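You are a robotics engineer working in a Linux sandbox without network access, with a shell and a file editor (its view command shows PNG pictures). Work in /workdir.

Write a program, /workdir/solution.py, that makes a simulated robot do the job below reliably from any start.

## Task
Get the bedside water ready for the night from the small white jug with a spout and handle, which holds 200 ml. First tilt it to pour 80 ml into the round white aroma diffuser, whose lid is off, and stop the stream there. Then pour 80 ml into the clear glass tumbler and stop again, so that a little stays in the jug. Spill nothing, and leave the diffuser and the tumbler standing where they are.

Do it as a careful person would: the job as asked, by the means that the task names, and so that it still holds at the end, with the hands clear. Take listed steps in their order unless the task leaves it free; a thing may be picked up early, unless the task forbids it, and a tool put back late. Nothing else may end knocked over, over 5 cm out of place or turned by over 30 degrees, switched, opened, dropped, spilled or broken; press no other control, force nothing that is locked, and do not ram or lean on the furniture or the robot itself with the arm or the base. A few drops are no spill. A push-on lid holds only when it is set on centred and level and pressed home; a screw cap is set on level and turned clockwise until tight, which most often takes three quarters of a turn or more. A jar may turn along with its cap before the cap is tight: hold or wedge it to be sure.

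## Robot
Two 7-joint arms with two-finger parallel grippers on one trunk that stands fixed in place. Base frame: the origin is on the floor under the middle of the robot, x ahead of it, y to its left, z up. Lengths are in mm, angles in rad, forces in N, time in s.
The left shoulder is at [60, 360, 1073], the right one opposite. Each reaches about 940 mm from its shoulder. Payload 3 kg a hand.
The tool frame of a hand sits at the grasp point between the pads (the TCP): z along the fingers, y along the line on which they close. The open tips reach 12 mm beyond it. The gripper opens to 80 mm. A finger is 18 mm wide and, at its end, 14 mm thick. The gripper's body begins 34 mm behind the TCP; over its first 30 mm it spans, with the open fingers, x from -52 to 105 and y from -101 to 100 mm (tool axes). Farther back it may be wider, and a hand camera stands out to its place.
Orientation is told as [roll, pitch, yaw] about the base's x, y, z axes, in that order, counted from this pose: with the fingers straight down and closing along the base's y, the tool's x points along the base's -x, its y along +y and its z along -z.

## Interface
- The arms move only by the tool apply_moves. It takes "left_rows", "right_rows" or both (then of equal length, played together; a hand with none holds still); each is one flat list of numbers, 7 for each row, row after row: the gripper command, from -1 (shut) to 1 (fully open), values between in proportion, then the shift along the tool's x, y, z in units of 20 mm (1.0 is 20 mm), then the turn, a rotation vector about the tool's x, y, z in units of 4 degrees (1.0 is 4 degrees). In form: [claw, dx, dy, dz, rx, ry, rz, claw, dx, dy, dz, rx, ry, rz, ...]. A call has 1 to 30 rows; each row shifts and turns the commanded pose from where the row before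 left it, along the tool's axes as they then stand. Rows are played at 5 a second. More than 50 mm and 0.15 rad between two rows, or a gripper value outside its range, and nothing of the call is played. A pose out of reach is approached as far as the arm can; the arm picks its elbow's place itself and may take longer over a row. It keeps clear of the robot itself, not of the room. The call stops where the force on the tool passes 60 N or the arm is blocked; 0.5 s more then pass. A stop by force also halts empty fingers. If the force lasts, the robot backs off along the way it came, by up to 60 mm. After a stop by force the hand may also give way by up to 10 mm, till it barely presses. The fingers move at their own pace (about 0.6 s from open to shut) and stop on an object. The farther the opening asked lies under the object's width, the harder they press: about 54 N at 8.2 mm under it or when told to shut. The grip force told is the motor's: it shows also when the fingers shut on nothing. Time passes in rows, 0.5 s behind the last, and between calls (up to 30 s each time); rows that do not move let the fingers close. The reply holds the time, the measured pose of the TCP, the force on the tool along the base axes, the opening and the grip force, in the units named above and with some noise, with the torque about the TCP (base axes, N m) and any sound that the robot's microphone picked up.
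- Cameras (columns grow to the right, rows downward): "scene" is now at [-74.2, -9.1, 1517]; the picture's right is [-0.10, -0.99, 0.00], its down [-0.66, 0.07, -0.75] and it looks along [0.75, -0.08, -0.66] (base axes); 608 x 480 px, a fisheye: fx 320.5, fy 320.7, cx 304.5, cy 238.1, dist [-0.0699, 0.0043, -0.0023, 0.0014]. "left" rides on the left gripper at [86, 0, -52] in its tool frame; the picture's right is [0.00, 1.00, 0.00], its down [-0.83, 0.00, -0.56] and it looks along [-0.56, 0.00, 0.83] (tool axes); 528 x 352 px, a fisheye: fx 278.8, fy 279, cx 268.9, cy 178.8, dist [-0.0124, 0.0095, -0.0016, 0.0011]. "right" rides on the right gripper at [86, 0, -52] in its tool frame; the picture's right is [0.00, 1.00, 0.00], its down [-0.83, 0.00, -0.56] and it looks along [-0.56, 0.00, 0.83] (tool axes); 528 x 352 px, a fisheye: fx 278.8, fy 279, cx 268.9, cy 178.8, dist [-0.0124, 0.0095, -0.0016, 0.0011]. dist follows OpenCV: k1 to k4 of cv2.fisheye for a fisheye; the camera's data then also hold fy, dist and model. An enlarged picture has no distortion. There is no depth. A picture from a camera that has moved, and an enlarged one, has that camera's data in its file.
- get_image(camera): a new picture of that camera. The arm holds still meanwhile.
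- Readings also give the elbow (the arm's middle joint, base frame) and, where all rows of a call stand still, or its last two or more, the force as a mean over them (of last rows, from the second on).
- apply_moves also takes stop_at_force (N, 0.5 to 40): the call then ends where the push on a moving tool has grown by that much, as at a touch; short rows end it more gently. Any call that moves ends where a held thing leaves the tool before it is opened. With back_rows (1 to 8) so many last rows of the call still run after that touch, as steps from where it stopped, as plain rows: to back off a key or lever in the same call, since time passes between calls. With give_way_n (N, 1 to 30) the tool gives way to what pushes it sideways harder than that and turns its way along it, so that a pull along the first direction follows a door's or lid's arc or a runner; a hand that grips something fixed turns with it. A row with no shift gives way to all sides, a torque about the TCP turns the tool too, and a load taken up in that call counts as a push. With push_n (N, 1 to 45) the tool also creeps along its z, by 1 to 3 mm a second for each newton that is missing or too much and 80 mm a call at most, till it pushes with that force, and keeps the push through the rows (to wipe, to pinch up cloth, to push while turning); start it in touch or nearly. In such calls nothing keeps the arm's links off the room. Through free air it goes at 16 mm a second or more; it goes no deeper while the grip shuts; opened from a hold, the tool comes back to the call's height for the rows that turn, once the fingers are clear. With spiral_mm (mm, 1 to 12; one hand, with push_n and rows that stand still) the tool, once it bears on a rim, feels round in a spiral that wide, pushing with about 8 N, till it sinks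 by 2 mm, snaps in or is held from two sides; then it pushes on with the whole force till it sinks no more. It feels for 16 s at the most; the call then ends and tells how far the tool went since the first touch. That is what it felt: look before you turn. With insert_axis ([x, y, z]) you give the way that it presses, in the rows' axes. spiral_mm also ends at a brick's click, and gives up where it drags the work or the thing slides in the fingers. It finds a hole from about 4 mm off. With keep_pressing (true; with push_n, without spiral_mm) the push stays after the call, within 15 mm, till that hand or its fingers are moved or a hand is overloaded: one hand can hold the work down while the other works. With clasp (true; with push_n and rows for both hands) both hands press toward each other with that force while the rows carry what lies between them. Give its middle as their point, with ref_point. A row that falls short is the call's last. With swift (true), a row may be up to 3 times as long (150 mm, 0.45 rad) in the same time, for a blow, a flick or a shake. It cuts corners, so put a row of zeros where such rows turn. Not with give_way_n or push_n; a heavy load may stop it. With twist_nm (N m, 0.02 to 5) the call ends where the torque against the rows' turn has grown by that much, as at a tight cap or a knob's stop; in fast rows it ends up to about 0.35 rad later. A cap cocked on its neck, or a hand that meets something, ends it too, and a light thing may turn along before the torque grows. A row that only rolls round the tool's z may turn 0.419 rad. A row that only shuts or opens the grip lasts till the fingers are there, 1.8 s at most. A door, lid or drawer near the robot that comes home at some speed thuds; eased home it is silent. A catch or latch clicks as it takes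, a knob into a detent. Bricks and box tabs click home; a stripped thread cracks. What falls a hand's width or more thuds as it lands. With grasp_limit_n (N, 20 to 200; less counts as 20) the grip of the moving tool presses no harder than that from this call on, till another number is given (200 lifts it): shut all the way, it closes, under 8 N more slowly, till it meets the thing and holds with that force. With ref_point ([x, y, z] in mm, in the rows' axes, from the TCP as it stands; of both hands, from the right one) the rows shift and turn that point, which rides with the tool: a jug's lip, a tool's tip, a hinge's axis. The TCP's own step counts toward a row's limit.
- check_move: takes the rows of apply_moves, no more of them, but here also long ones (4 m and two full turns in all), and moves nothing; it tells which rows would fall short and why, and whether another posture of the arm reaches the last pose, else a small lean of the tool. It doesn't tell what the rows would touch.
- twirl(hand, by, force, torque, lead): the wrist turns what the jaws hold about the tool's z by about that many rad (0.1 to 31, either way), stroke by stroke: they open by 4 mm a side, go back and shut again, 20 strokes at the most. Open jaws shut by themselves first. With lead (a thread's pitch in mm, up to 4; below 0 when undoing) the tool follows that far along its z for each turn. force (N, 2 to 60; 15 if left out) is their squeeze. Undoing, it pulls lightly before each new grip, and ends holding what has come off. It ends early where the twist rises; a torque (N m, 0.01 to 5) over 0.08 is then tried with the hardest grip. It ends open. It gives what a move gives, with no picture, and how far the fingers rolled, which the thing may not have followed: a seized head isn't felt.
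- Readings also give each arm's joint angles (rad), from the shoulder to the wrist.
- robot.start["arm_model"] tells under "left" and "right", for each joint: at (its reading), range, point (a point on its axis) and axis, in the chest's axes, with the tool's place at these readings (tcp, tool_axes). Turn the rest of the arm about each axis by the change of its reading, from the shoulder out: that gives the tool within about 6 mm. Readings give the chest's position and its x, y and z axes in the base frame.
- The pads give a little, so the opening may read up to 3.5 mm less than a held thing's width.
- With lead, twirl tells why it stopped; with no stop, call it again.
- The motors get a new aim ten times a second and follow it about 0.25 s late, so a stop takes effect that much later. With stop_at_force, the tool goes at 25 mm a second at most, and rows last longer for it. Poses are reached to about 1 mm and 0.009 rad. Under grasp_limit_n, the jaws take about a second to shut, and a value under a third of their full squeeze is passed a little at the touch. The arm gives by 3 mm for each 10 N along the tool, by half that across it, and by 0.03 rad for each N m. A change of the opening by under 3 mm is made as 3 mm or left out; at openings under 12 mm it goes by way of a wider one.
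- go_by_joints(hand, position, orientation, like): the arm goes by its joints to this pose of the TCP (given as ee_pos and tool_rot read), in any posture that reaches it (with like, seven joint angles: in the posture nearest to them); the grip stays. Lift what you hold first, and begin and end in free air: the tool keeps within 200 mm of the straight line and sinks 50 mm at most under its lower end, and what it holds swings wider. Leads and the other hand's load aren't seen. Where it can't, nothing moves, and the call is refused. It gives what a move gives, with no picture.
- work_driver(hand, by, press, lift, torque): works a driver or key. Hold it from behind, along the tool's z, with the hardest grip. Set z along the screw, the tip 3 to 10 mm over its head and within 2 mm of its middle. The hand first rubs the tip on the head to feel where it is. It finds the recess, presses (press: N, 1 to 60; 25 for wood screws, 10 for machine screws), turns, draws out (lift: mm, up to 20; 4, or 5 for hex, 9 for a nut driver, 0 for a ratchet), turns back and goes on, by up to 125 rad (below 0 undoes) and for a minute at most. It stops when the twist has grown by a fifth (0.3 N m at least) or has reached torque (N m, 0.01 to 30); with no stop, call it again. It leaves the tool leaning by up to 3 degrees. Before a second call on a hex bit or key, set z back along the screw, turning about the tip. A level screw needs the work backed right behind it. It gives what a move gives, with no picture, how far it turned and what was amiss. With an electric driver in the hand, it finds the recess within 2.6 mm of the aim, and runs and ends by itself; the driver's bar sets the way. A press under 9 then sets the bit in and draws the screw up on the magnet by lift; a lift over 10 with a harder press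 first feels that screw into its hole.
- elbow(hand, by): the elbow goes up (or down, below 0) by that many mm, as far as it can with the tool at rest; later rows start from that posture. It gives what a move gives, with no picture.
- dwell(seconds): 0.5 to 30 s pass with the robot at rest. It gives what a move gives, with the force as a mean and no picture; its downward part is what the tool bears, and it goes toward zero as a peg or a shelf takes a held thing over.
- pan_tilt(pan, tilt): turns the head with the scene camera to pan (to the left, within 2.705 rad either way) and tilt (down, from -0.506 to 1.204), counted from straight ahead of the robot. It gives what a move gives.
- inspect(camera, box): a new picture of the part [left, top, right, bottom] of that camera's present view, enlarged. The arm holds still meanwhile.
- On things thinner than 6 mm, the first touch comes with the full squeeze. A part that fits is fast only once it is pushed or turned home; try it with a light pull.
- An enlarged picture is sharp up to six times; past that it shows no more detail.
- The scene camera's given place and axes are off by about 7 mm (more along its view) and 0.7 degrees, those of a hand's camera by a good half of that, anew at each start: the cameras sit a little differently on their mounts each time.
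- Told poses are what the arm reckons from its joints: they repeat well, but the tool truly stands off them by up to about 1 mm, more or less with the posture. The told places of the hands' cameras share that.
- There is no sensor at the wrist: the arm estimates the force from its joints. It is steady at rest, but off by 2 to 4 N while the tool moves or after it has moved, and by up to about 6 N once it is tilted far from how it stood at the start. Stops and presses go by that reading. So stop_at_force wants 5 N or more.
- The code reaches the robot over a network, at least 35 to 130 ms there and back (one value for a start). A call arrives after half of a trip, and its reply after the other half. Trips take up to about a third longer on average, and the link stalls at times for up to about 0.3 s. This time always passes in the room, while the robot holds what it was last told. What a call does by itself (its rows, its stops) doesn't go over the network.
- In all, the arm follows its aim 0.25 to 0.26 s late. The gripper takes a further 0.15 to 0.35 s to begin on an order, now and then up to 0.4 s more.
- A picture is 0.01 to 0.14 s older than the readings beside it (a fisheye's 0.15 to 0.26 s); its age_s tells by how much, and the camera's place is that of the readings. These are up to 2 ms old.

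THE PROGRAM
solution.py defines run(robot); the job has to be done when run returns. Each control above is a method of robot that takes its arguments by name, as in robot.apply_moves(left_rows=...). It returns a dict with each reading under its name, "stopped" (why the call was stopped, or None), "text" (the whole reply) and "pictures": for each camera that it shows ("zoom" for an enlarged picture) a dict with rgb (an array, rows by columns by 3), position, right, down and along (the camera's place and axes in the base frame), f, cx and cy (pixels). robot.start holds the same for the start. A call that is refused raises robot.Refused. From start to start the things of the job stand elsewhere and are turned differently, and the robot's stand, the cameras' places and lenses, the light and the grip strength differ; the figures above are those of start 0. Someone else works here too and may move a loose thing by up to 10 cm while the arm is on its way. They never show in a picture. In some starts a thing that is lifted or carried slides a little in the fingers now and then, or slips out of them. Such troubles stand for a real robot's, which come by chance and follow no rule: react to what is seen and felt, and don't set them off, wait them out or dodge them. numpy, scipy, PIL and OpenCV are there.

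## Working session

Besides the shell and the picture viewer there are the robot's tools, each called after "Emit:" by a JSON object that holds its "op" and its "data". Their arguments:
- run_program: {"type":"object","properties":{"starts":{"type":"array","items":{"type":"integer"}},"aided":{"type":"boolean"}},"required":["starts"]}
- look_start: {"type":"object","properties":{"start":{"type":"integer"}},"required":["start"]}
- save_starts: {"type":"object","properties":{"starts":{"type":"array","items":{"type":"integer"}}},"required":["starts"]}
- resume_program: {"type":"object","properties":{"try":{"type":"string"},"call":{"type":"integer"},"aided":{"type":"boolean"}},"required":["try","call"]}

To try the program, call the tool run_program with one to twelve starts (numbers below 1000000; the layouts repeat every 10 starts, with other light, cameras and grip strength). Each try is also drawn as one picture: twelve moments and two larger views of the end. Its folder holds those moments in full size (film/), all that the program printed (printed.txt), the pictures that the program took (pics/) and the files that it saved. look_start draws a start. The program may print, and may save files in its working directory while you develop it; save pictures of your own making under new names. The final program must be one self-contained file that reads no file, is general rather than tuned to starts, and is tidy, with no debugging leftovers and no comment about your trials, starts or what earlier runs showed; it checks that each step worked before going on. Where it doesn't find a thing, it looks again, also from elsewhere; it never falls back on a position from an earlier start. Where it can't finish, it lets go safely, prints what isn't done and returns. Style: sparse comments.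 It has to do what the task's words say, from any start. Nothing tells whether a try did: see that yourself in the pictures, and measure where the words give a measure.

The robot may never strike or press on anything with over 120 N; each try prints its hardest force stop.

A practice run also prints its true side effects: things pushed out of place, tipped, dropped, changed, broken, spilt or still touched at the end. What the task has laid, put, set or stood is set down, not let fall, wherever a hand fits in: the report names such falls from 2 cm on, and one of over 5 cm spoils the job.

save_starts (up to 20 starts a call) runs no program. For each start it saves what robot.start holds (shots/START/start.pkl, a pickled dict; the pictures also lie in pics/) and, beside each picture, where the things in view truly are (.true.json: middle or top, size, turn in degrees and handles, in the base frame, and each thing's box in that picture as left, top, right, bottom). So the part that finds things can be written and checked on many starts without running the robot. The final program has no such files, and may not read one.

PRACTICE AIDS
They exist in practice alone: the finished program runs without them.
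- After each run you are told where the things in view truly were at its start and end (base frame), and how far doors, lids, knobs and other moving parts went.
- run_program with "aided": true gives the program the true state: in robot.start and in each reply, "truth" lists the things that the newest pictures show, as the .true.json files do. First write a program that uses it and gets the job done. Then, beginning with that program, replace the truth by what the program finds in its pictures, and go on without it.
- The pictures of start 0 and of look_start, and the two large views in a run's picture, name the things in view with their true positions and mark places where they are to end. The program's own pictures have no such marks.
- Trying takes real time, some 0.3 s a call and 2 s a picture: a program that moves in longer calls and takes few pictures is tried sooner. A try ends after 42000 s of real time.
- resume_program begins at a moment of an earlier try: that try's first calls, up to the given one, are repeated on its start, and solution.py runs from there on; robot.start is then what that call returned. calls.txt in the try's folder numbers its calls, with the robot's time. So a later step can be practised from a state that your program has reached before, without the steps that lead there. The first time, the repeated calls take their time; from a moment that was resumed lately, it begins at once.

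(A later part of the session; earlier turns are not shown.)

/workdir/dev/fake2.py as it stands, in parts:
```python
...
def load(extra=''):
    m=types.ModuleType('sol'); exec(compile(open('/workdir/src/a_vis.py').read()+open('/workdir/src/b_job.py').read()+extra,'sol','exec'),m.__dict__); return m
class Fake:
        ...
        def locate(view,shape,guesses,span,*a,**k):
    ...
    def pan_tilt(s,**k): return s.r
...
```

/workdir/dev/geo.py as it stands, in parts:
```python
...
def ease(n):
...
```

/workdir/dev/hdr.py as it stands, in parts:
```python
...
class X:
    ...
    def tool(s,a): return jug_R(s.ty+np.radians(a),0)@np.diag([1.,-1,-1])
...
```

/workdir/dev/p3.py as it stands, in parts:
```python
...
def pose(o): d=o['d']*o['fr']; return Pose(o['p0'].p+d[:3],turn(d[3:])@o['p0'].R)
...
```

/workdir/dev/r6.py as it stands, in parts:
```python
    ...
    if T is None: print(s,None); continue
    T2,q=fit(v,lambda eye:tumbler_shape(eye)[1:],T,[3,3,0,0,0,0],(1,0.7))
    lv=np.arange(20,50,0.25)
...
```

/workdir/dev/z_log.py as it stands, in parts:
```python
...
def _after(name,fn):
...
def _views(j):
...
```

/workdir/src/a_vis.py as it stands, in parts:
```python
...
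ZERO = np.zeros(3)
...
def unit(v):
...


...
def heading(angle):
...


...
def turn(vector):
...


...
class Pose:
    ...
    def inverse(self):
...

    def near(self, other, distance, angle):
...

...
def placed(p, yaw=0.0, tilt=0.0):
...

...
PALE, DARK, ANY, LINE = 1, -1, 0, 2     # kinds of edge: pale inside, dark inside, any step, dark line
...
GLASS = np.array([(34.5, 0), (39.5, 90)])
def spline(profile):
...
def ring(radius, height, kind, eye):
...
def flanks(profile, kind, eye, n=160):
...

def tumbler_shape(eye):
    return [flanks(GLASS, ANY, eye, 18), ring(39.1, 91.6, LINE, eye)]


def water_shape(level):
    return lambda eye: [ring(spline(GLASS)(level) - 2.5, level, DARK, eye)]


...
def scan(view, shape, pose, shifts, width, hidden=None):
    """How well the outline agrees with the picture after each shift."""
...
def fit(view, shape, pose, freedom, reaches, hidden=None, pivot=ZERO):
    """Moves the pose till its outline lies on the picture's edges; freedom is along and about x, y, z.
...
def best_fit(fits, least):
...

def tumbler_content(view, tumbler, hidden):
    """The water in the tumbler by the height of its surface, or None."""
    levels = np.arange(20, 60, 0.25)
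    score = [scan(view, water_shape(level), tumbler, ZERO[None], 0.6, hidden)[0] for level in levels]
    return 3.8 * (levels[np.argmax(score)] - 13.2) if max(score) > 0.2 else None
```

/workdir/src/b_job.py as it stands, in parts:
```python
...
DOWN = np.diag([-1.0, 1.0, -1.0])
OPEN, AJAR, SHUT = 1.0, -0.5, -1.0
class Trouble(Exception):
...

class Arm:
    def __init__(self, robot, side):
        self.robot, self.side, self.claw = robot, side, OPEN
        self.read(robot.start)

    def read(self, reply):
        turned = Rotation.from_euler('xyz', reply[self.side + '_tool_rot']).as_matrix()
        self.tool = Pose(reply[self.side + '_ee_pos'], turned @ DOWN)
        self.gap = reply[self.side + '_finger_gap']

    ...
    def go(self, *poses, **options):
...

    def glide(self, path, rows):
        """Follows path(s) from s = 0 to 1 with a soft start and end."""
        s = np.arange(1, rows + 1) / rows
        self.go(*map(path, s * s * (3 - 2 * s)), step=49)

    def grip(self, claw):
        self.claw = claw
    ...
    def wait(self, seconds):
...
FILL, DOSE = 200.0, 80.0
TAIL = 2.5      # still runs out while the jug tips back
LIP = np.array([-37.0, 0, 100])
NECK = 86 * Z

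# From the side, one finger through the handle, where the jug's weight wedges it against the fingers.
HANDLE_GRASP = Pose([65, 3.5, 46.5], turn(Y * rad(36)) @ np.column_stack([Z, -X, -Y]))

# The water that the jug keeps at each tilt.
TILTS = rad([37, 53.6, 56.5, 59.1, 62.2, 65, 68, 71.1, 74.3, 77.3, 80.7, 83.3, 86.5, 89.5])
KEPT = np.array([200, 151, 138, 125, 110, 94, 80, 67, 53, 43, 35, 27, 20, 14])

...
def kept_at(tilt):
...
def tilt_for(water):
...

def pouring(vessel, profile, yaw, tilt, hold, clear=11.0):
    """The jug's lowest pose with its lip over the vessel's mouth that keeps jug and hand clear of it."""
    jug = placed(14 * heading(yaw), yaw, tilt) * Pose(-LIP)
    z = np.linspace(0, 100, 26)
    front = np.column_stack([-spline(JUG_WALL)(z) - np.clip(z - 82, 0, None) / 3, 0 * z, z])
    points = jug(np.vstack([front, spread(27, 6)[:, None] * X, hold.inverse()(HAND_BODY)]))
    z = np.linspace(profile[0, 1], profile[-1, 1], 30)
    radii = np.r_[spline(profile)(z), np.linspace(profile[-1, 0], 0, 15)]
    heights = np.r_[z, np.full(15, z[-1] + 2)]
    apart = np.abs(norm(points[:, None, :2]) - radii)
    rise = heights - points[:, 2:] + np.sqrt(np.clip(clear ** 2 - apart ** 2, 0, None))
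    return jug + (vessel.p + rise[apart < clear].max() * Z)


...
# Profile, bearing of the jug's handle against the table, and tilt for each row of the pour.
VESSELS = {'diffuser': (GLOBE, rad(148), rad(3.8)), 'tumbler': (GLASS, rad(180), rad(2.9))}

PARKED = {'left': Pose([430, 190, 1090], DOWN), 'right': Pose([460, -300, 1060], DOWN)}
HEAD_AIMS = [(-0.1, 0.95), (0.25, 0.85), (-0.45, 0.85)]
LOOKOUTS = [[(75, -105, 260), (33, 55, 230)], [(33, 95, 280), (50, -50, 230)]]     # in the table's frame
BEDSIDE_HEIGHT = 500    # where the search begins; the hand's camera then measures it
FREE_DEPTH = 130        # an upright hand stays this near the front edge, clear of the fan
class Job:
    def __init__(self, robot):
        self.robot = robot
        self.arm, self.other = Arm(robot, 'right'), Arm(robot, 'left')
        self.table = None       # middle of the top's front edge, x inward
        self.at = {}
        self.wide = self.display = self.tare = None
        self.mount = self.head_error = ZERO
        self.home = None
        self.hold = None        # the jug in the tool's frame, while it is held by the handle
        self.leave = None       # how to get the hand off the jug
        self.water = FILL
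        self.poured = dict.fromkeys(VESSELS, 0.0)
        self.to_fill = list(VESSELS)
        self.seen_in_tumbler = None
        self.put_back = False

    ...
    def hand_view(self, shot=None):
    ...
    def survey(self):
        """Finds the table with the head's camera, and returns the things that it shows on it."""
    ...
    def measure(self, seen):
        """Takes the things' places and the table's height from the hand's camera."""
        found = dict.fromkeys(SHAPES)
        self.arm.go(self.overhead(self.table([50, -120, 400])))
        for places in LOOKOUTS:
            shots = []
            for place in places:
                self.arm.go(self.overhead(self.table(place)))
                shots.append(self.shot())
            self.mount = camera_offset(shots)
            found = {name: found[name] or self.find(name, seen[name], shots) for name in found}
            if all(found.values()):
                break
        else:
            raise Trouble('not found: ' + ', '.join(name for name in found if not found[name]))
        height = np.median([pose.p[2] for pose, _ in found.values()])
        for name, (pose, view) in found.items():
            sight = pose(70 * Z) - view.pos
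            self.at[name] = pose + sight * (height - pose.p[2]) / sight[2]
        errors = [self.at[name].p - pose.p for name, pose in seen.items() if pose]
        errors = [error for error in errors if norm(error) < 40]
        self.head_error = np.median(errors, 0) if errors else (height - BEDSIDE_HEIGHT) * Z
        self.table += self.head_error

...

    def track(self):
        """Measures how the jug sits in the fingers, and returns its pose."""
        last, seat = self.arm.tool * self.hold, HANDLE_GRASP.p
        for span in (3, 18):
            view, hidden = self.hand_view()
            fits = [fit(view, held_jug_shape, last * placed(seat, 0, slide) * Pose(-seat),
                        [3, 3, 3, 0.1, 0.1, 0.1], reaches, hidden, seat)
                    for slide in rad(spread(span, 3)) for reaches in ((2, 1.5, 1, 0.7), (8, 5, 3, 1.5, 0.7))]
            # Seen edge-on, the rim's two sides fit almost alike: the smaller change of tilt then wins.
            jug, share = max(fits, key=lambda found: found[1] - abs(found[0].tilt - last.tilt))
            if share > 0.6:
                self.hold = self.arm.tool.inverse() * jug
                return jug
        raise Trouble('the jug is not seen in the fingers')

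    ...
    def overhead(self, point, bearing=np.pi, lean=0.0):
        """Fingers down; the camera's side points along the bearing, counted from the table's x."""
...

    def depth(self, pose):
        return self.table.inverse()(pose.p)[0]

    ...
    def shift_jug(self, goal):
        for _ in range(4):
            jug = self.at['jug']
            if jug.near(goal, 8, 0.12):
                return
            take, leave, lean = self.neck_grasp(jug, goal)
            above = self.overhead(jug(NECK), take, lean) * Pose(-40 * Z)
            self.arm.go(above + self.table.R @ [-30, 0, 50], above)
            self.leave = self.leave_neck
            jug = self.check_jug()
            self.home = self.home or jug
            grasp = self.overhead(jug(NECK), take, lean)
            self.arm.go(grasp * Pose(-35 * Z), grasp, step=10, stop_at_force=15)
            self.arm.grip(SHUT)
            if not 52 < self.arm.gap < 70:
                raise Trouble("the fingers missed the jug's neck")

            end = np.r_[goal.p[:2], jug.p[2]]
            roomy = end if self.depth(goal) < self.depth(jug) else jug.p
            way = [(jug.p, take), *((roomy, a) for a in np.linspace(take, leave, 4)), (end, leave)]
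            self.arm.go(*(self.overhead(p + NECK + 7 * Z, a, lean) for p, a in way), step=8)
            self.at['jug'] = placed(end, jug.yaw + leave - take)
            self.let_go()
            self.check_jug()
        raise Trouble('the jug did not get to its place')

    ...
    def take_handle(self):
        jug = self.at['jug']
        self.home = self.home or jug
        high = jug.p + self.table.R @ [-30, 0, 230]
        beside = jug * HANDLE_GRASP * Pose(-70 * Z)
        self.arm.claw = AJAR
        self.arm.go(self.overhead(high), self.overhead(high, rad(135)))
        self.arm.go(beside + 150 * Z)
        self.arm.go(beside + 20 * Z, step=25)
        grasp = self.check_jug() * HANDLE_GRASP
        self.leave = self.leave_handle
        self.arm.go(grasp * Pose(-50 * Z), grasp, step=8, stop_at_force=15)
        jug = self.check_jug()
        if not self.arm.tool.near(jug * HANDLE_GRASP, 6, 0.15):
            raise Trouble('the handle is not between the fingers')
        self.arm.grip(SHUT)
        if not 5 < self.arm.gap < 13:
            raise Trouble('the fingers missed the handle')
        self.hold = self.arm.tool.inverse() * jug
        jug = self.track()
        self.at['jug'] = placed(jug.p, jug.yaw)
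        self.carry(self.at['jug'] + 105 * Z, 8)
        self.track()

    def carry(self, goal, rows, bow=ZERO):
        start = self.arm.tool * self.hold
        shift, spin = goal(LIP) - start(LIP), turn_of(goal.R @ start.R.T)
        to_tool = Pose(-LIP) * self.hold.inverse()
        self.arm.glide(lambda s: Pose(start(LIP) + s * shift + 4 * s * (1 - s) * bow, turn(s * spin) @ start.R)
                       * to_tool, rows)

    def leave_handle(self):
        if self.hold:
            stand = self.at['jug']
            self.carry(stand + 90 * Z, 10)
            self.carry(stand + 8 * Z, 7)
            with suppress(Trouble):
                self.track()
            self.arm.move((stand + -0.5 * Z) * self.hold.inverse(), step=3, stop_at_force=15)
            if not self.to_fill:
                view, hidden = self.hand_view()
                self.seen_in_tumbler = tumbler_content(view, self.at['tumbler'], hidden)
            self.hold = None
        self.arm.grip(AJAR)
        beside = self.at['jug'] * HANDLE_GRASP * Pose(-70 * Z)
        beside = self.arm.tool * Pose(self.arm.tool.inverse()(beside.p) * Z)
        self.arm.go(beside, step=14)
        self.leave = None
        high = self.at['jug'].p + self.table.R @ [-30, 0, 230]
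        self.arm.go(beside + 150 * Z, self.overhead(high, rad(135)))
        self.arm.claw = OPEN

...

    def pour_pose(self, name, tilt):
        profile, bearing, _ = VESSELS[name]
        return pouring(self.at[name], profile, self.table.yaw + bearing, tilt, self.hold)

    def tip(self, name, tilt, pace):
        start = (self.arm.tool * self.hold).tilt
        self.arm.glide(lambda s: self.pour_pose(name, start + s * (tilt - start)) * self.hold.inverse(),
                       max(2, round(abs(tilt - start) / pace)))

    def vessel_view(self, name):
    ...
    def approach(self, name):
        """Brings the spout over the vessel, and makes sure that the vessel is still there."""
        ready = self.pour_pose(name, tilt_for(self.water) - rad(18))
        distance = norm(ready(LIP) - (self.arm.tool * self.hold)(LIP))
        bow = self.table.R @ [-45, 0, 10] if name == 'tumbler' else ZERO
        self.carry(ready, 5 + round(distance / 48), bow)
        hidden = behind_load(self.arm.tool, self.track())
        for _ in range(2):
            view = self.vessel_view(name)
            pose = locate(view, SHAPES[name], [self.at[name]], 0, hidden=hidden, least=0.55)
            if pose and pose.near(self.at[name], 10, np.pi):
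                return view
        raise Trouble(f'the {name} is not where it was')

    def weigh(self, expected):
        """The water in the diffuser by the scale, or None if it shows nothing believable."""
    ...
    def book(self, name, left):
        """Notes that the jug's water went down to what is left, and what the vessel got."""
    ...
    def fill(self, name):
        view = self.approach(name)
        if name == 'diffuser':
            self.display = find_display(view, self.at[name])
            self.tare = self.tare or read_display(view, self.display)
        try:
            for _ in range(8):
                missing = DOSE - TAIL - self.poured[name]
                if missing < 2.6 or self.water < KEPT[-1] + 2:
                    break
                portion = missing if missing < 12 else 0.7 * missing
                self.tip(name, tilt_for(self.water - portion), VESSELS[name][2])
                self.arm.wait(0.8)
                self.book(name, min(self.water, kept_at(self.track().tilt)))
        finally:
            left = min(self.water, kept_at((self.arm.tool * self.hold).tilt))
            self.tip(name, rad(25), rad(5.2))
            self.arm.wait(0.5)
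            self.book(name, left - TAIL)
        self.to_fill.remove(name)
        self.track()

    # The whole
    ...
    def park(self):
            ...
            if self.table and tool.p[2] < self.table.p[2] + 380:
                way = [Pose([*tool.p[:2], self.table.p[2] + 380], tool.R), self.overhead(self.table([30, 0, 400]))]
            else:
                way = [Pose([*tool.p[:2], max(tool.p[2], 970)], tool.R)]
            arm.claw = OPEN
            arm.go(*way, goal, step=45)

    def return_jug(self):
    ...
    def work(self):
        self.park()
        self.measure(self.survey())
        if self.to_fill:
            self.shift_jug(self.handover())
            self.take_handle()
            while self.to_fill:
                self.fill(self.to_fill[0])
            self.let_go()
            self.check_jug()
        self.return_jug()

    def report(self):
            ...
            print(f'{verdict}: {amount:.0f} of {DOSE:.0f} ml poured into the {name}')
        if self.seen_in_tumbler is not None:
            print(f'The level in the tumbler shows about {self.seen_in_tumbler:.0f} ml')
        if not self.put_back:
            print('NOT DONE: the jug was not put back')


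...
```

View /tmp/m1.png

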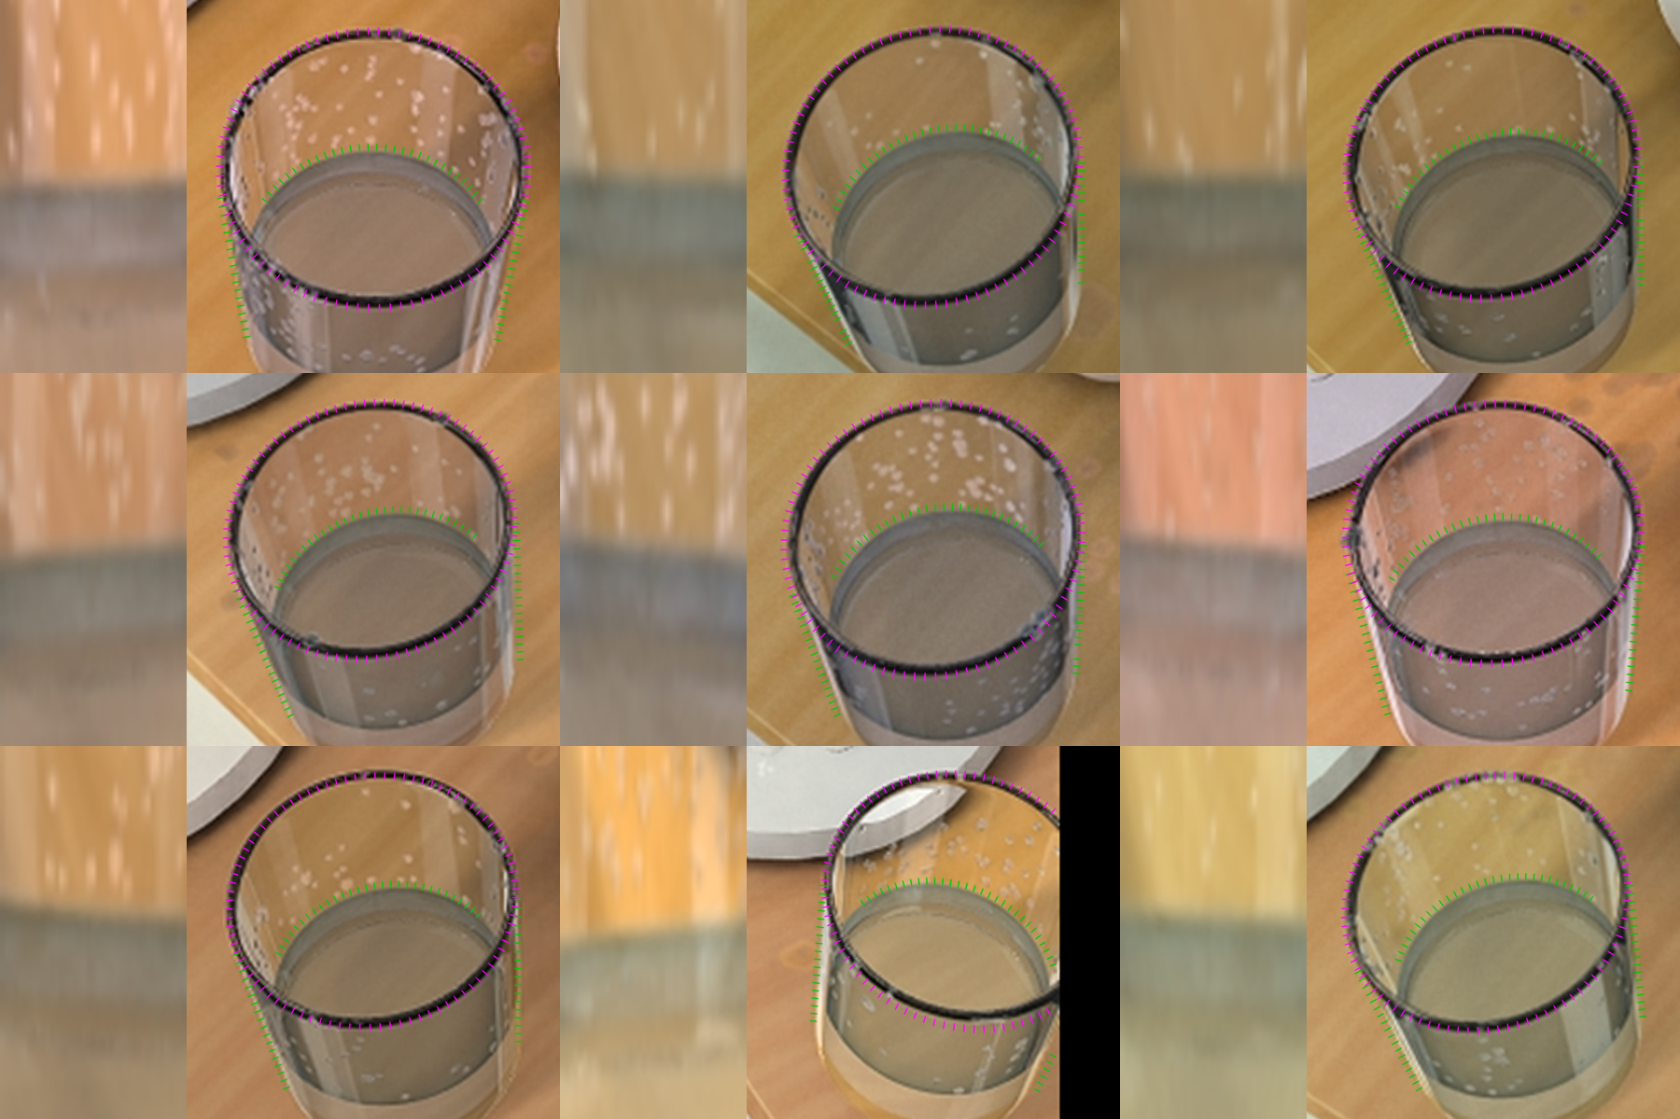

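```bash
cd /workdir; export OMP_NUM_THREADS=1; sed -i 's/\[3,3,0,0,0,0\],(1,0.7))/[30,30,30,0,0,0],(1,0.7,0.7))/' dev/r6.py; python dev/r6.py; cat > dev/r7.py <<'E'
import pickle,re,glob,numpy as np
np.set_printoptions(precision=2,suppress=True,linewidth=200)
for d in sorted(glob.glob('/workdir/shots/*/start.pkl'))[:14]:
    s=pickle.load(open(d,'rb')); print(d.split('/')[-2],s['right_ee_pos'],s['right_joint angles'][:3],s['left_ee_pos'])
print(np.array(s['arm_model']['right']['range']).T)
for d in sorted(glob.glob('/workdir/runs/01[56]*/trace.txt')):
    Q=np.array([eval(m) for m in re.findall(r'move \d+ (\[.*?\])',open(d).read())]); print(d[14:25],Q.min(0),Q.max(0))
E
python dev/r7.py; head -9 runs/016_start33/trace.txt | grep move
```

```text
30 [ 1.51 -0.23 -2.96] 0.9333333333333333 35.5 0.59 rise 35.5 0.024 fall 32.0 dark 33.25
31 [ 0.89  0.18 -2.11] 0.9444444444444444 36.5 0.54 rise 36.5 0.017 fall 18.25 dark 33.5
32 [-1.    0.2   1.93] 0.9111111111111111 36.25 0.56 rise 36.25 0.019 fall 24.0 dark 33.75
33 [ 3.33  0.4  -6.18] 0.8666666666666667 36.5 0.55 rise 36.5 0.019 fall 17.75 dark 33.5
34 [ 4.23  0.73 -9.09] 0.8444444444444444 37.0 0.54 rise 37.0 0.017 fall 18.5 dark 34.0
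35 [ 0.29  0.59 -0.68] 0.7777777777777778 37.25 0.56 rise 37.0 0.023 fall 18.75 dark 34.5
36 [-4.74 -0.55  8.98] 0.9444444444444444 37.25 0.55 rise 37.0 0.021 fall 17.5 dark 34.5
37 [ 10.38  -0.18 -17.6 ] 0.8939393939393939 34.5 0.61 rise 34.5 0.026 fall 15.5 dark 32.0
38 [-1.69 -0.32  3.46] 0.8333333333333334 37.0 0.57 rise 36.75 0.021 fall 18.25 dark 34.0
0 [538.8, -398.8, 858.5] [-0.04, 0.192, -0.038] [525.7, 5.1, 916.2]
1 [646.1, -232.2, 943.1] [0.136, 0.305, 0.082] [526.5, 189.6, 879.0]
10 [440.3, -345.6, 918.8] [0.002, -0.222, 0.038] [575.5, 37.6, 923.7]
11 [586.7, -209.5, 860.5] [0.192, 0.335, 0.084] [468.5, 274.9, 905.5]
12 [601.9, -209.2, 937.7] [0.197, 0.218, 0.077] [502.4, 225.3, 928.6]
13 [509.2, -218.3, 899.1] [0.223, 0.07, 0.082] [501.1, 216.8, 890.2]
14 [600.5, -226.7, 869.3] [0.157, 0.337, 0.082] [496.0, 148.0, 916.5]
15 [591.7, -323.9, 909.9] [0.087, 0.195, -0.019] [613.0, 117.3, 885.7]
16 [537.6, -221.3, 862.8] [0.202, 0.218, 0.077] [546.5, 227.0, 876.2]
17 [578.3, -361.6, 890.5] [0.012, 0.201, -0.014] [552.4, 175.7, 944.7]
18 [632.8, -238.0, 892.8] [0.131, 0.356, 0.08] [486.9, 276.1, 876.7]
19 [525.4, -210.8, 924.2] [0.216, 0.058, 0.094] [506.1, 239.5, 919.4]
2 [500.3, -252.2, 872.7] [0.243, 0.094, -0.002] [496.6, 258.8, 894.1]
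3 [562.3, -219.9, 918.8] [0.183, 0.15, 0.087] [579.0, 194.8, 858.1]
[[-2.86 -1.73 -2.86  0.1  -2.86 -0.58 -3.65]
 [ 2.86  1.73  2.86  3.04  2.86  3.12  2.08]]
015_start25 [-1.41 -0.45 -0.32  1.76 -0.19 -0.12 -0.84] [0.74 1.7  0.67 2.61 1.16 1.35 0.87]
015_start27 [-1.2  -0.45 -0.26  1.71 -1.14 -0.04 -1.97] [0.58 1.63 0.65 2.56 0.99 1.4  1.03]
015_start29 [-1.18 -0.48 -0.5   1.79 -1.16  0.05 -1.96] [0.91 1.64 0.74 2.57 1.22 1.27 0.92]
016_start30 [-1.43 -0.45 -0.32  1.92 -1.23 -0.19 -1.9 ] [0.49 1.64 0.63 2.72 0.87 1.24 0.93]
016_start31 [-1.23 -0.46 -0.42  1.83 -0.21 -0.03 -0.78] [0.95 1.67 0.72 2.54 1.3  1.24 0.91]
016_start32 [-1.46 -1.6  -2.33  1.93 -1.88  0.03 -1.57] [2.69 1.72 0.66 2.56 1.56 1.62 2.08]
016_start33 [ 1.09 -1.73 -2.68  1.85 -1.83  0.47 -1.53] [ 2.86 -0.44 -0.86  2.51  1.18  1.57  2.08]
016_start34 [-1.11 -0.43 -0.26  1.8  -0.13 -0.03 -0.75] [0.85 1.62 0.72 2.54 1.27 1.28 0.93]
016_start35 [-1.39 -0.45 -0.3   1.88 -0.15 -0.13 -0.77] [0.71 1.67 0.66 2.61 1.17 1.28 0.98]
016_start36 [-1.18 -0.66 -2.28  1.73 -1.12  0.02 -2.81] [2.33 1.64 0.76 2.54 1.57 1.33 2.08]
016_start37 [-1.27 -1.56 -2.37  1.73 -1.9  -0.04 -1.83] [2.51 1.64 0.67 2.63 1.58 1.51 2.08]
016_start38 [-0.99 -0.43 -2.32  1.59 -1.03  0.1  -2.89] [2.39 1.64 0.77 2.54 1.57 1.38 2.07]
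016_start39 [-1.15 -0.6  -0.82  1.75 -1.11  0.04 -1.83] [1.43 1.63 0.73 2.57 1.15 1.32 0.96]
   4.1   move 8 [1.093, -0.658, -0.859, 2.508, -0.531, 1.155, 0.585] F [2.5, -2.0, 0.9] gap 80.1 0.1
  13.3   move 8 [2.354, -0.442, -2.019, 2.292, -0.607, 0.747, 0.047] F [2.0, -1.1, 3.5] gap 80.1 0.1
  15.1   move 6 [2.585, -0.883, -2.265, 2.124, -1.122, 0.716, 0.389] F [0.0, -0.9, 2.6] gap 80.1 0.1
  16.9   move 6 [2.653, -1.028, -2.152, 2.295, -1.464, 0.801, 0.881] F [1.6, -1.1, 1.3] gap 80.1 0.1
```

```bash
cd /workdir; cp src/b_job.py dev/b_job_016.py; cp src/a_vis.py dev/a_vis_016.py; python - <<'E'
import re
p='/workdir/src/b_job.py'; s=open(p).read()
def rep(a,b):
    global s
    assert s.count(a)==1,(s.count(a),a); s=s.replace(a,b)
rep('''    def glide(self, path, rows):
        """Follows path(s) from s = 0 to 1 with a soft start and end."""
        s = np.arange(1, rows + 1) / rows
        self.go(*map(path, s * s * (3 - 2 * s)), step=49)

''','')
rep('''class Arm:
''','''def ease(start, end, rows):
    """A value for each row, with a soft start and end."""
    s = np.arange(1, rows + 1) / rows
    return start + (end - start) * s * s * (3 - 2 * s)


class Arm:
''')
rep('''TAIL = 2.5      # still runs out while the jug tips back
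''','''TAIL = 4.0      # still runs out while the jug tips back
''')
rep('''NECK = 86 * Z
''','''NECK = 86 * Z

# How far the lip stays short of a mouth's middle: a full stream leaps ahead, a thin one curls back.
FULL_STREAM, THIN_STREAM = 14.0, 2.0
''')
rep('def pouring(vessel, profile, yaw, tilt, hold, clear=11.0):','def pouring(vessel, profile, yaw, tilt, short, hold, clear=11.0):')
rep('placed(14 * heading(yaw)','placed(short * heading(yaw)')
rep("rad(180), rad(2.9))","rad(180), rad(1.15))")
rep("'right': Pose([460, -300, 1060], DOWN)}\n","'right': Pose([580, -340, 910], DOWN)}\nELBOW_UP = [0.04, 0.17, 0.0, 2.32, 0.0, 0.65, 0.04]\n")
rep("LOOKOUTS = [[(75, -105, 260), (33, 55, 230)], [(33, 95, 280), (50, -50, 230)]]     # in the table's frame\n",
    "ALOFT = (70, -150, 400)     # in the table's frame, as are the lookouts\nLOOKOUTS = [[(75, -105, 260), (33, 55, 230)], [(33, 95, 280), (50, -50, 230)]]\n")
rep("self.table([50, -120, 400])","self.table(ALOFT)")
rep('''    def track(self):
        """Measures how the jug sits in the fingers, and returns its pose."""
        last, seat = self.arm.tool * self.hold, HANDLE_GRASP.p
        for span in (3, 18):
            view, hidden = self.hand_view()
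            fits = [fit(view, held_jug_shape, last * placed(seat, 0, slide) * Pose(-seat),
                        [3, 3, 3, 0.1, 0.1, 0.1], reaches, hidden, seat)
                    for slide in rad(spread(span, 3)) for reaches in ((2, 1.5, 1, 0.7), (8, 5, 3, 1.5, 0.7))]
''','''    def jug_fits(self, guesses):
        view, hidden = self.hand_view()
        return [fit(view, held_jug_shape, guess, [3, 3, 3, 0.1, 0.1, 0.1], reaches, hidden, HANDLE_GRASP.p)
                for guess in guesses for reaches in ((2, 1.5, 1, 0.7), (8, 5, 3, 1.5, 0.7))]

    def jug_on_finger(self):
        guesses = [self.arm.tool * Pose([0, 3, z]) * HANDLE_GRASP.inverse() for z in (0, 8, 16, 24)]
        jug = best_fit(self.jug_fits(guesses), 0.5)
        return jug and jug.inverse()(self.arm.tool.p)[1] < 19

    def track(self):
        """Measures how the jug sits in the fingers, and returns its pose."""
        last, seat = self.arm.tool * self.hold, HANDLE_GRASP.p
        for span in (3, 18):
            fits = self.jug_fits(last * placed(seat, 0, slide) * Pose(-seat) for slide in rad(spread(span, 3)))
''')
rep('''    def depth(self, pose):
''','''    def swing(self, point, bearing):
        """The pose halfway to an overhead pose, the way round that the wrist can turn."""
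        now = (self.arm.tool.yaw - self.table.yaw - np.pi) % (2 * np.pi)
        return self.overhead((self.arm.tool.p + point) / 2, (now + bearing) / 2)

    def depth(self, pose):
''')
rep('''            self.arm.go(above + self.table.R @ [-30, 0, 50], above)
''','''            high = above + self.table.R @ [-30, 0, 50]
            self.arm.go(self.swing(high.p, take), high, above)
''')
rep('''        self.arm.go(self.overhead(high), self.overhead(high, rad(135)))
''','''        self.arm.go(self.swing(high, rad(135)), self.overhead(high, rad(135)))
''')
rep('''        self.arm.glide(lambda s: Pose(start(LIP) + s * shift + 4 * s * (1 - s) * bow, turn(s * spin) @ start.R)
                       * to_tool, rows)

''','''        self.arm.go(*(Pose(start(LIP) + s * shift + 4 * s * (1 - s) * bow, turn(s * spin) @ start.R) * to_tool
                      for s in ease(0, 1, rows)), step=49)

    def bring_back(self):
        above = self.at['jug'] + 90 * Z
        if not above.near(self.arm.tool * self.hold, 5, 0.05):
            self.carry(above, 10)

    def unhook(self):
        """Draws the finger out of the handle, after rocking it, as the light jug may cling to it."""
        self.arm.grip(AJAR)
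        seat = self.arm.tool
        for rock in (0.14, 0.21, 0.28):
            rocking = [(seat + -2 * Z) * placed(ZERO, angle) for angle in (rock, -rock)]
            self.arm.go(*rocking, seat, seat * Pose(-24 * Z), step=8)
            if not self.jug_on_finger():
                return
            self.arm.go(seat, step=8)
        raise Trouble('the jug does not come off the finger')

''')
rep('''            self.carry(stand + 90 * Z, 10)
''','''            self.bring_back()
''')
rep('''            if not self.to_fill:
                view, hidden = self.hand_view()
                self.seen_in_tumbler = tumbler_content(view, self.at['tumbler'], hidden)
            self.hold = None
        self.arm.grip(AJAR)
''','''            self.hold = None
        self.unhook()
''')
rep('''    def pour_pose(self, name, tilt):
        profile, bearing, _ = VESSELS[name]
        return pouring(self.at[name], profile, self.table.yaw + bearing, tilt, self.hold)

    def tip(self, name, tilt, pace):
        start = (self.arm.tool * self.hold).tilt
        self.arm.glide(lambda s: self.pour_pose(name, start + s * (tilt - start)) * self.hold.inverse(),
                       max(2, round(abs(tilt - start) / pace)))
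''','''    def pour_pose(self, name, tilt, short):
        profile, bearing, _ = VESSELS[name]
        return pouring(self.at[name], profile, self.table.yaw + bearing, tilt, short, self.hold)

    def tilts_to(self, tilt, pace):
        start = (self.arm.tool * self.hold).tilt
        return ease(start, tilt, max(2, round(abs(tilt - start) / pace)))

    def tip(self, name, way):
        self.arm.go(*(self.pour_pose(name, tilt, short) * self.hold.inverse() for tilt, short in way), step=49)

    def pour(self, name, portion):
        tilt = tilt_for(self.water - portion)
        short = FULL_STREAM if portion > 35 else THIN_STREAM
        self.tip(name, [(t, short) for t in self.tilts_to(tilt, VESSELS[name][2])]
                 + [(tilt, s) for s in ease(short, THIN_STREAM, 4)])
        self.book(name, min(self.water, kept_at(self.track().tilt)))

    def stop_stream(self, name):
        left = min(self.water, kept_at((self.arm.tool * self.hold).tilt))
        self.tip(name, [(t, THIN_STREAM) for t in self.tilts_to(rad(25), rad(5.2))])
        self.arm.wait(0.5)
        self.book(name, left - TAIL)
''')
rep("tilt_for(self.water) - rad(18))","tilt_for(self.water) - rad(18), FULL_STREAM)")
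rep('''            for _ in range(8):
                missing = DOSE - TAIL - self.poured[name]
                if missing < 2.6 or self.water < KEPT[-1] + 2:
                    break
                portion = missing if missing < 12 else 0.7 * missing
                self.tip(name, tilt_for(self.water - portion), VESSELS[name][2])
                self.arm.wait(0.8)
                self.book(name, min(self.water, kept_at(self.track().tilt)))
        finally:
            left = min(self.water, kept_at((self.arm.tool * self.hold).tilt))
            self.tip(name, rad(25), rad(5.2))
            self.arm.wait(0.5)
            self.book(name, left - TAIL)
        self.to_fill.remove(name)
        self.track()
''','''            for _ in range(6):
                missing = DOSE - TAIL - self.poured[name]
                if missing < 4.5 or self.water < KEPT[-1] + 2:
                    break
                self.pour(name, missing if missing < 35 else 0.72 * missing)
        finally:
            self.stop_stream(name)

    def check_level(self):
        """Looks at the water in the tumbler, and tops it up if it is plainly too little."""
        self.track()
        self.bring_back()
        amount = tumbler_content(self.vessel_view('tumbler'), self.at['tumbler'])
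        if amount is None:
            print('The level in the tumbler could not be seen')
            return
        print(f'The level in the tumbler shows about {amount:.0f} ml')
        if abs(amount - self.poured['tumbler']) > 18:
            self.poured['tumbler'] = amount
        if amount < DOSE - 18:
            self.fill('tumbler')
''')
rep('''                way = [Pose([*tool.p[:2], self.table.p[2] + 380], tool.R), self.overhead(self.table([30, 0, 400]))]
            else:
                way = [Pose([*tool.p[:2], max(tool.p[2], 970)], tool.R)]
            arm.claw = OPEN
            arm.go(*way, goal, step=45)
''','''                way = [tool + max(0, self.table.p[2] + 260 - tool.p[2]) * Z, self.overhead(self.table(ALOFT))]
            else:
                way = [tool + max(0, goal.p[2] - tool.p[2]) / 2 * Z]
            arm.claw = OPEN
            arm.go(*way, goal, step=45)
''')
rep('''        self.park()
        self.measure(self.survey())
''','''        self.park()
        with suppress(self.robot.Refused):
            self.arm.read(self.robot.go_by_joints(hand='right', position=PARKED['right'].p.tolist(),
                                                  orientation=[0, 0, 0], like=ELBOW_UP))
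        self.measure(self.survey())
''')
rep('''                self.fill(self.to_fill[0])
''','''                self.fill(self.to_fill[0])
                self.to_fill.pop(0)
            self.check_level()
''')
rep('''        self.carry(self.at['jug'] + 105 * Z, 8)
        self.track()
''','''        self.carry(self.at['jug'] + 105 * Z, 8)
''')
rep('''        """Brings the spout over the vessel, and makes sure that the vessel is still there."""
''','''        """Brings the spout over the vessel, and makes sure that the vessel is still there."""
        self.track()
''')
rep('''        if self.seen_in_tumbler is not None:
            print(f'The level in the tumbler shows about {self.seen_in_tumbler:.0f} ml')
''','')
rep("        self.seen_in_tumbler = None\n","")
open(p,'w').write(s)

p='/workdir/src/a_vis.py'; s=open(p).read()
rep('''def tumbler_shape(eye):
    return [flanks(GLASS, ANY, eye, 18), ring(39.1, 91.6, LINE, eye)]


def water_shape(level):
    return lambda eye: [ring(spline(GLASS)(level) - 2.5, level, DARK, eye)]
''','''def tumbler_rim(eye):
    return [ring(39.1, 91.6, LINE, eye)]


def tumbler_shape(eye):
    return [flanks(GLASS, ANY, eye, 18), *tumbler_rim(eye)]


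def waterline(level):
    def shape(eye):
        points, normals, kind, _ = ring(spline(GLASS)(level) - 2.5, level, ANY, eye)
        return [(points, normals, kind, unit(points[:, :2]) @ unit(eye[:2]) < -0.5)]
    return shape
''')
i=s.index('def tumbler_content')
s=s[:i]+'''def tumbler_content(view, guess):
    """The water in the tumbler by its line on the far wall, or None."""
    tumbler = locate(view, tumbler_shape, [guess], 0, least=0.5)
    if tumbler is None:
        return None
    tumbler, share = fit(view, tumbler_rim, tumbler, [30, 30, 30, 0, 0, 0], (1, 0.7, 0.7))
    levels = np.arange(20, 55, 0.25)
    score = [scan(view, waterline(level), tumbler, ZERO[None], 0.6)[0] for level in levels]
    return 3.6 * (levels[np.argmax(score)] - 14.4) if share > 0.7 and max(score) > 0.4 else None
'''
open(p,'w').write(s)
E
cat dev/fake2.py | head -120
```

```text
"""Kinematic stand-in with ideal perception, to exercise the program's logic."""
import sys,os,pickle,types
sys.path.insert(0,'/workdir/dev')
import numpy as np
from base import Chain,tool_rpy
def load(extra=''):
    m=types.ModuleType('sol'); exec(compile(open('/workdir/src/a_vis.py').read()+open('/workdir/src/b_job.py').read()+extra,'sol','exec'),m.__dict__); return m
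class Fake:
    Refused=RuntimeError
    def __init__(s,m,n,events=()):
        import json,glob
        s.m=m; s.start=pickle.load(open(f'/workdir/shots/{n}/start.pkl','rb')); s.r={k:v for k,v in s.start.items() if k!='pictures'}
        T={t['name']:t for f in glob.glob(f'/workdir/shots/{n}/pics/*true.json') for t in json.load(open(f))['things']}
        L=pickle.load(open(f'/workdir/runs/014_start{20+n%10}/log.pkl','rb')); T={t['name']:t for t in L[0]['truth']}
        tz=T['tumbler']['foot_top_z'][0]; a=m.rad(T['milk jug']['yaw']); P=lambda k:np.r_[T[k]['centre'][:2],tz]
        s.W={'jug':m.placed(P('milk jug')-19*m.heading(a),a),'diffuser':m.placed(P('aroma diffuser')),'tumbler':m.placed(P('tumbler'))}
        s.mid=m.placed(P('aroma diffuser'),m.rad(T['aroma diffuser']['yaw']+180))*m.Pose([29,104,0]); s.E=s.mid*m.Pose([-225,0,0])
        s.hold=None; s.water=200; s.got={'diffuser':0,'tumbler':0,'spill':0}; s.events=list(events); s.calls=0; s.path=[]
        s.chain=Chain(s.start,'right'); s.q=np.array(s.start['right_joint angles']); s.worst=0; s.qs=[]
        names={m.jug_shape:'jug',m.held_jug_shape:'jug',m.diffuser_shape:'diffuser',m.tumbler_shape:'tumbler'}
        def locate(view,shape,guesses,span,*a,**k):
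            p=s.W[names[shape]]; m.best_fit([(p,.9)],0); return p if any(np.abs(g.p-p.p)[:2].max()<span+12 for g in guesses) else None
        m.locate=locate; m.find_top=lambda v,h:(s.mid,450); m.camera_offset=lambda x:np.zeros(3); m.fit=lambda *a:(s.W['jug'],.9)
        m.find_display=lambda *a:s.mid; m.read_display=lambda *a:264+round(s.got['diffuser']); m.tumbler_content=lambda *a:s.got['tumbler']; m.View.shows=lambda *a:True
    def apply_moves(s,**kw):
        m=s.m; s.calls+=1
        for c,name,p,a in s.events:
            if c==s.calls: s.W[name]=s.E*m.placed([*p,0],m.rad(a))
        for h in('left','right'):
            if h+'_rows' in kw:
                rows=np.array(kw[h+'_rows']).reshape(-1,7); assert 1<=len(rows)<=30
                T=m.Pose(s.r[h+'_ee_pos'],m.Rotation.from_euler('xyz',s.r[h+'_tool_rot']).as_matrix()@m.DOWN); s.r=dict(s.r)
                for r in rows:
                    assert np.linalg.norm(r[1:4])*20<50 and np.linalg.norm(r[4:])*np.radians(4)<.15
                    T=T*m.Pose(r[1:4]*20,m.turn(r[4:]*m.rad(4)))
                    s.r['clock']+=max(.2,np.linalg.norm(r[1:4])*20/25 if 'stop_at_force' in kw else 0)
                    if h=='right':
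                        s.q,e=s.chain.ik(T.p,T.R,s.q,6); s.worst=max(s.worst,e); s.qs.append(s.q); s.path.append((s.E.inverse()*T,s.E.inverse()*s.W['jug'],s.calls,s.r['right_finger_gap']))
                        if r[0]==-1:
                            if s.hold is None: s.hold=T.inverse()*s.W['jug']
                            s.W['jug']=T*s.hold; s.r['right_finger_gap']=61 if s.hold.inverse().p[0]<20 else 8.5
                            left=min(s.water,m.kept_at(s.W['jug'].tilt)); lip=s.W['jug'](m.LIP)
                            k=[n for n in('diffuser','tumbler') if m.norm((lip-s.W[n].p)[:2])<25]+['spill']; s.got[k[0]]+=s.water-left; s.water=left
                        else: s.hold=None; s.r['right_finger_gap']=40+40*r[0]
                s.r[h+'_ee_pos']=list(T.p); s.r[h+'_tool_rot']=list(tool_rpy(T.R))
        s.r['clock']+=.6
        return s.r
    def pan_tilt(s,**k): return s.r
    def dwell(s,seconds): s.r['clock']+=seconds; return s.r
    def get_image(s,camera): return dict(pictures={camera:s.start['pictures'][camera]})
    def inspect(s,camera,box): return dict(pictures={'zoom':s.start['pictures'][camera]})
def go(n,events=(),extra=''):
    m=load(extra); f=Fake(m,n,events); j0=f.W['jug']; m.run(f); q=np.array(f.qs)
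    print('  ->',n,{k:round(v) for k,v in f.got.items()},'t',round(f.r['clock']),'calls',f.calls,'ik',round(f.worst,1),'q7',q[:,6].min().round(2),q[:,6].max().round(2),'jug',np.round(f.W['jug'].p-j0.p),round(np.degrees(m.wrap(f.W['jug'].yaw-j0.yaw))))
    return f
if __name__=='__main__':
    os.makedirs('/tmp/f',exist_ok=True); os.chdir('/tmp/f')
    if os.path.exists('trace.txt'): os.remove('trace.txt')
    go(0,extra=open('/workdir/dev/z_log.py').read())
    for n in (1,4,8): go(n)
    go(0,[(6,'jug',(175,20),80)]); go(1,[(6,'jug',(120,40),265)]); go(3,[(20,'tumbler',(60,130),0)])
```

```bash
cd /workdir; export OMP_NUM_THREADS=1; python - <<'E'
p='/workdir/src/b_job.py'; s=open(p).read()
def rep(a,b):
    global s
    assert s.count(a)==1,(s.count(a),a); s=s.replace(a,b)
rep("TILTS = rad([37,","TILTS = rad([20, 37,"); rep("KEPT = np.array([200,","KEPT = np.array([240, 200,")
rep("left = min(self.water, kept_at((self.arm.tool * self.hold).tilt))","left = min(self.water, kept_at((self.arm.tool * self.hold).tilt) - TAIL)")
rep("self.book(name, left - TAIL)","self.book(name, left)")
open(p,'w').write(s)
p='/workdir/dev/fake2.py'; s=open(p).read()
rep("    def pan_tilt(s,**k): return s.r\n","    def pan_tilt(s,**k): return s.r\n    def go_by_joints(s,**k): print('   posture',s.q.round(2)); return s.r\n")
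open(p,'w').write(s)
E
cat > dev/z_rest.py <<'E'
def _rest(j,o):
    _views(j)
    j.approach('diffuser'); before=j.weigh(80)
    j.tip('diffuser',[(t,8) for t in j.tilts_to(rad(118),rad(3.0))]); j.arm.wait(1.5)
    j.tip('diffuser',[(t,8) for t in j.tilts_to(rad(25),rad(5.2))])
    after=j.weigh(120); print('diffuser',before,'with rest',after,'-> tumbler',after and 200-after); j.track()
_after('check_level',_rest)
E
python dev/fake2.py; cd /tmp/f; python -c "
import sys; sys.path.insert(0,'/workdir/dev'); import fake2
f=fake2.go(2,extra=open('/workdir/dev/z_log.py').read()+open('/workdir/dev/z_rest.py').read())"
cd /workdir; cat > dev/r8.py <<'E'
import json,sys,cv2,numpy as np,time
sys.path.insert(0,'/workdir/dev'); import fake2
m=fake2.load()
import pickle
L=pickle.load(open('/workdir/runs/016_start39/log.pkl','rb')); e=L[29]; r=e['r']
tool=m.Pose(r['right_ee_pos'],m.Rotation.from_euler('xyz',r['right_tool_rot']).as_matrix()@m.DOWN)
for f in ('017_start39/pics/092_right','017_start39/pics/095_right','017_start39/pics/099_right','016_start39/pics/032_right','016_start39/pics/090_right')+tuple(x[14:-4] for x in sorted(__import__('glob').glob('/workdir/runs/018_start39/pics/*right.png'))[-2:]):
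    p=dict(e['pic']); p['rgb']=cv2.imread(f'/workdir/runs/{f}.png')[...,::-1]
    j=m.Job.__new__(m.Job); j.mount=e['state']['mount']; j.shot=lambda:(p,tool,20); j.arm=type('A',(),dict(tool=tool))
    t=time.time(); g=[tool*m.Pose([0,3,z])*m.HANDLE_GRASP.inverse() for z in (0,8,16,24)]; J,q=max(j.jug_fits(g),key=lambda x:x[1])
    print(f,round(q,2),J.inverse()(tool.p).round(1),round(time.time()-t,2),bool(j.jug_on_finger()))
E
python dev/r8.py
```

```text
   posture [ 0.03  0.16  0.01  2.32 -0.    0.65  0.04]
The level in the tumbler shows about 80 ml
Done: 76 of 80 ml poured into the diffuser
Done: 80 of 80 ml poured into the tumbler
  -> 0 {'diffuser': 76, 'tumbler': 80, 'spill': 0} t 109 calls 42 ik 0.1 q7 -2.82 0.74 jug [ 0. -0. -1.] 0
   posture [ 0.01  0.17  0.02  2.32 -0.01  0.65  0.04]
The level in the tumbler shows about 80 ml
Done: 76 of 80 ml poured into the diffuser
Done: 80 of 80 ml poured into the tumbler
  -> 1 {'diffuser': 76, 'tumbler': 80, 'spill': 0} t 99 calls 42 ik 0.2 q7 -0.95 0.76 jug [-0.  0. -1.] 0
   posture [ 0.    0.16  0.04  2.32 -0.01  0.66  0.05]
The level in the tumbler shows about 80 ml
Done: 76 of 80 ml poured into the diffuser
Done: 80 of 80 ml poured into the tumbler
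  -> 4 {'diffuser': 76, 'tumbler': 80, 'spill': 0} t 99 calls 42 ik 0.1 q7 -0.93 0.77 jug [-0. -0. -1.] 0
   posture [ 0.06  0.16 -0.03  2.32  0.01  0.65  0.03]
The level in the tumbler shows about 80 ml
Done: 76 of 80 ml poured into the diffuser
Done: 80 of 80 ml poured into the tumbler
  -> 8 {'diffuser': 76, 'tumbler': 80, 'spill': 0} t 110 calls 42 ik 0.2 q7 -2.41 0.95 jug [ 0. -0. -1.] 0
   posture [ 0.03  0.16  0.01  2.32 -0.    0.65  0.04]
Interrupted: the jug is not where it was
   posture [ 0.05  0.16 -0.01  2.32  0.    0.65  0.04]
The level in the tumbler shows about 80 ml
Done: 76 of 80 ml poured into the diffuser
Done: 80 of 80 ml poured into the tumbler
  -> 0 {'diffuser': 76, 'tumbler': 80, 'spill': 0} t 136 calls 55 ik 0.1 q7 -2.82 0.74 jug [59. 10. -1.] 80
   posture [ 0.01  0.17  0.02  2.32 -0.01  0.65  0.04]
The level in the tumbler shows about 80 ml
Done: 76 of 80 ml poured into the diffuser
Done: 80 of 80 ml poured into the tumbler
  -> 1 {'diffuser': 76, 'tumbler': 80, 'spill': 0} t 119 calls 50 ik 0.2 q7 -1.65 0.76 jug [ 21. -18.  -1.] 87
   posture [ 0.04  0.16 -0.    2.32  0.    0.65  0.04]
Interrupted: the tumbler is not where it was
   posture [ 0.95  0.27 -0.9   2.31  0.34  0.69 -0.2 ]
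The level in the tumbler shows about 80 ml
The tumbler now stands in the jug's place
Done: 76 of 80 ml poured into the diffuser
Done: 80 of 80 ml poured into the tumbler
NOT DONE: the jug was not put back
  -> 3 {'diffuser': 76, 'tumbler': 80, 'spill': 0} t 151 calls 60 ik 0.2 q7 -2.36 0.79 jug [  2. -51.  -1.] 135
   posture [ 0.13  0.17 -0.09  2.32  0.02  0.66  0.02]
The level in the tumbler shows about 80 ml
diffuser 76 with rest 106 -> tumbler 94
Done: 76 of 80 ml poured into the diffuser
Done: 80 of 80 ml poured into the tumbler
  -> 2 {'diffuser': 106, 'tumbler': 80, 'spill': 0} t 126 calls 46 ik 0.2 q7 -2.14 1.85 jug [ 0. -0. -1.] 0
017_start39/pics/092_right 0.9 [68.4  3.5 43.8] 0.18 True
017_start39/pics/095_right 0.89 [68.1  3.3 43.2] 0.15 True
017_start39/pics/099_right 0.41 [67.9 10.7 44.1] 0.15 False
016_start39/pics/032_right 0.37 [67.5 17.7 45.3] 0.15 False
016_start39/pics/090_right 0.43 [65.4  4.3 45.8] 0.17 False
018_start39/pics/104_right 0.97 [67.7  3.6 47.2] 0.15 True
018_start39/pics/107_right 0.98 [67.3 22.5 46.6] 0.15 False
```

```bash
cd /workdir; sed -i 's/best_fit(self.jug_fits(guesses), 0.5)/best_fit(self.jug_fits(guesses), 0.55)/' src/b_job.py; cat src/a_vis.py src/b_job.py dev/z_log.py dev/z_rest.py > solution.py
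```

```text
(no output)
```

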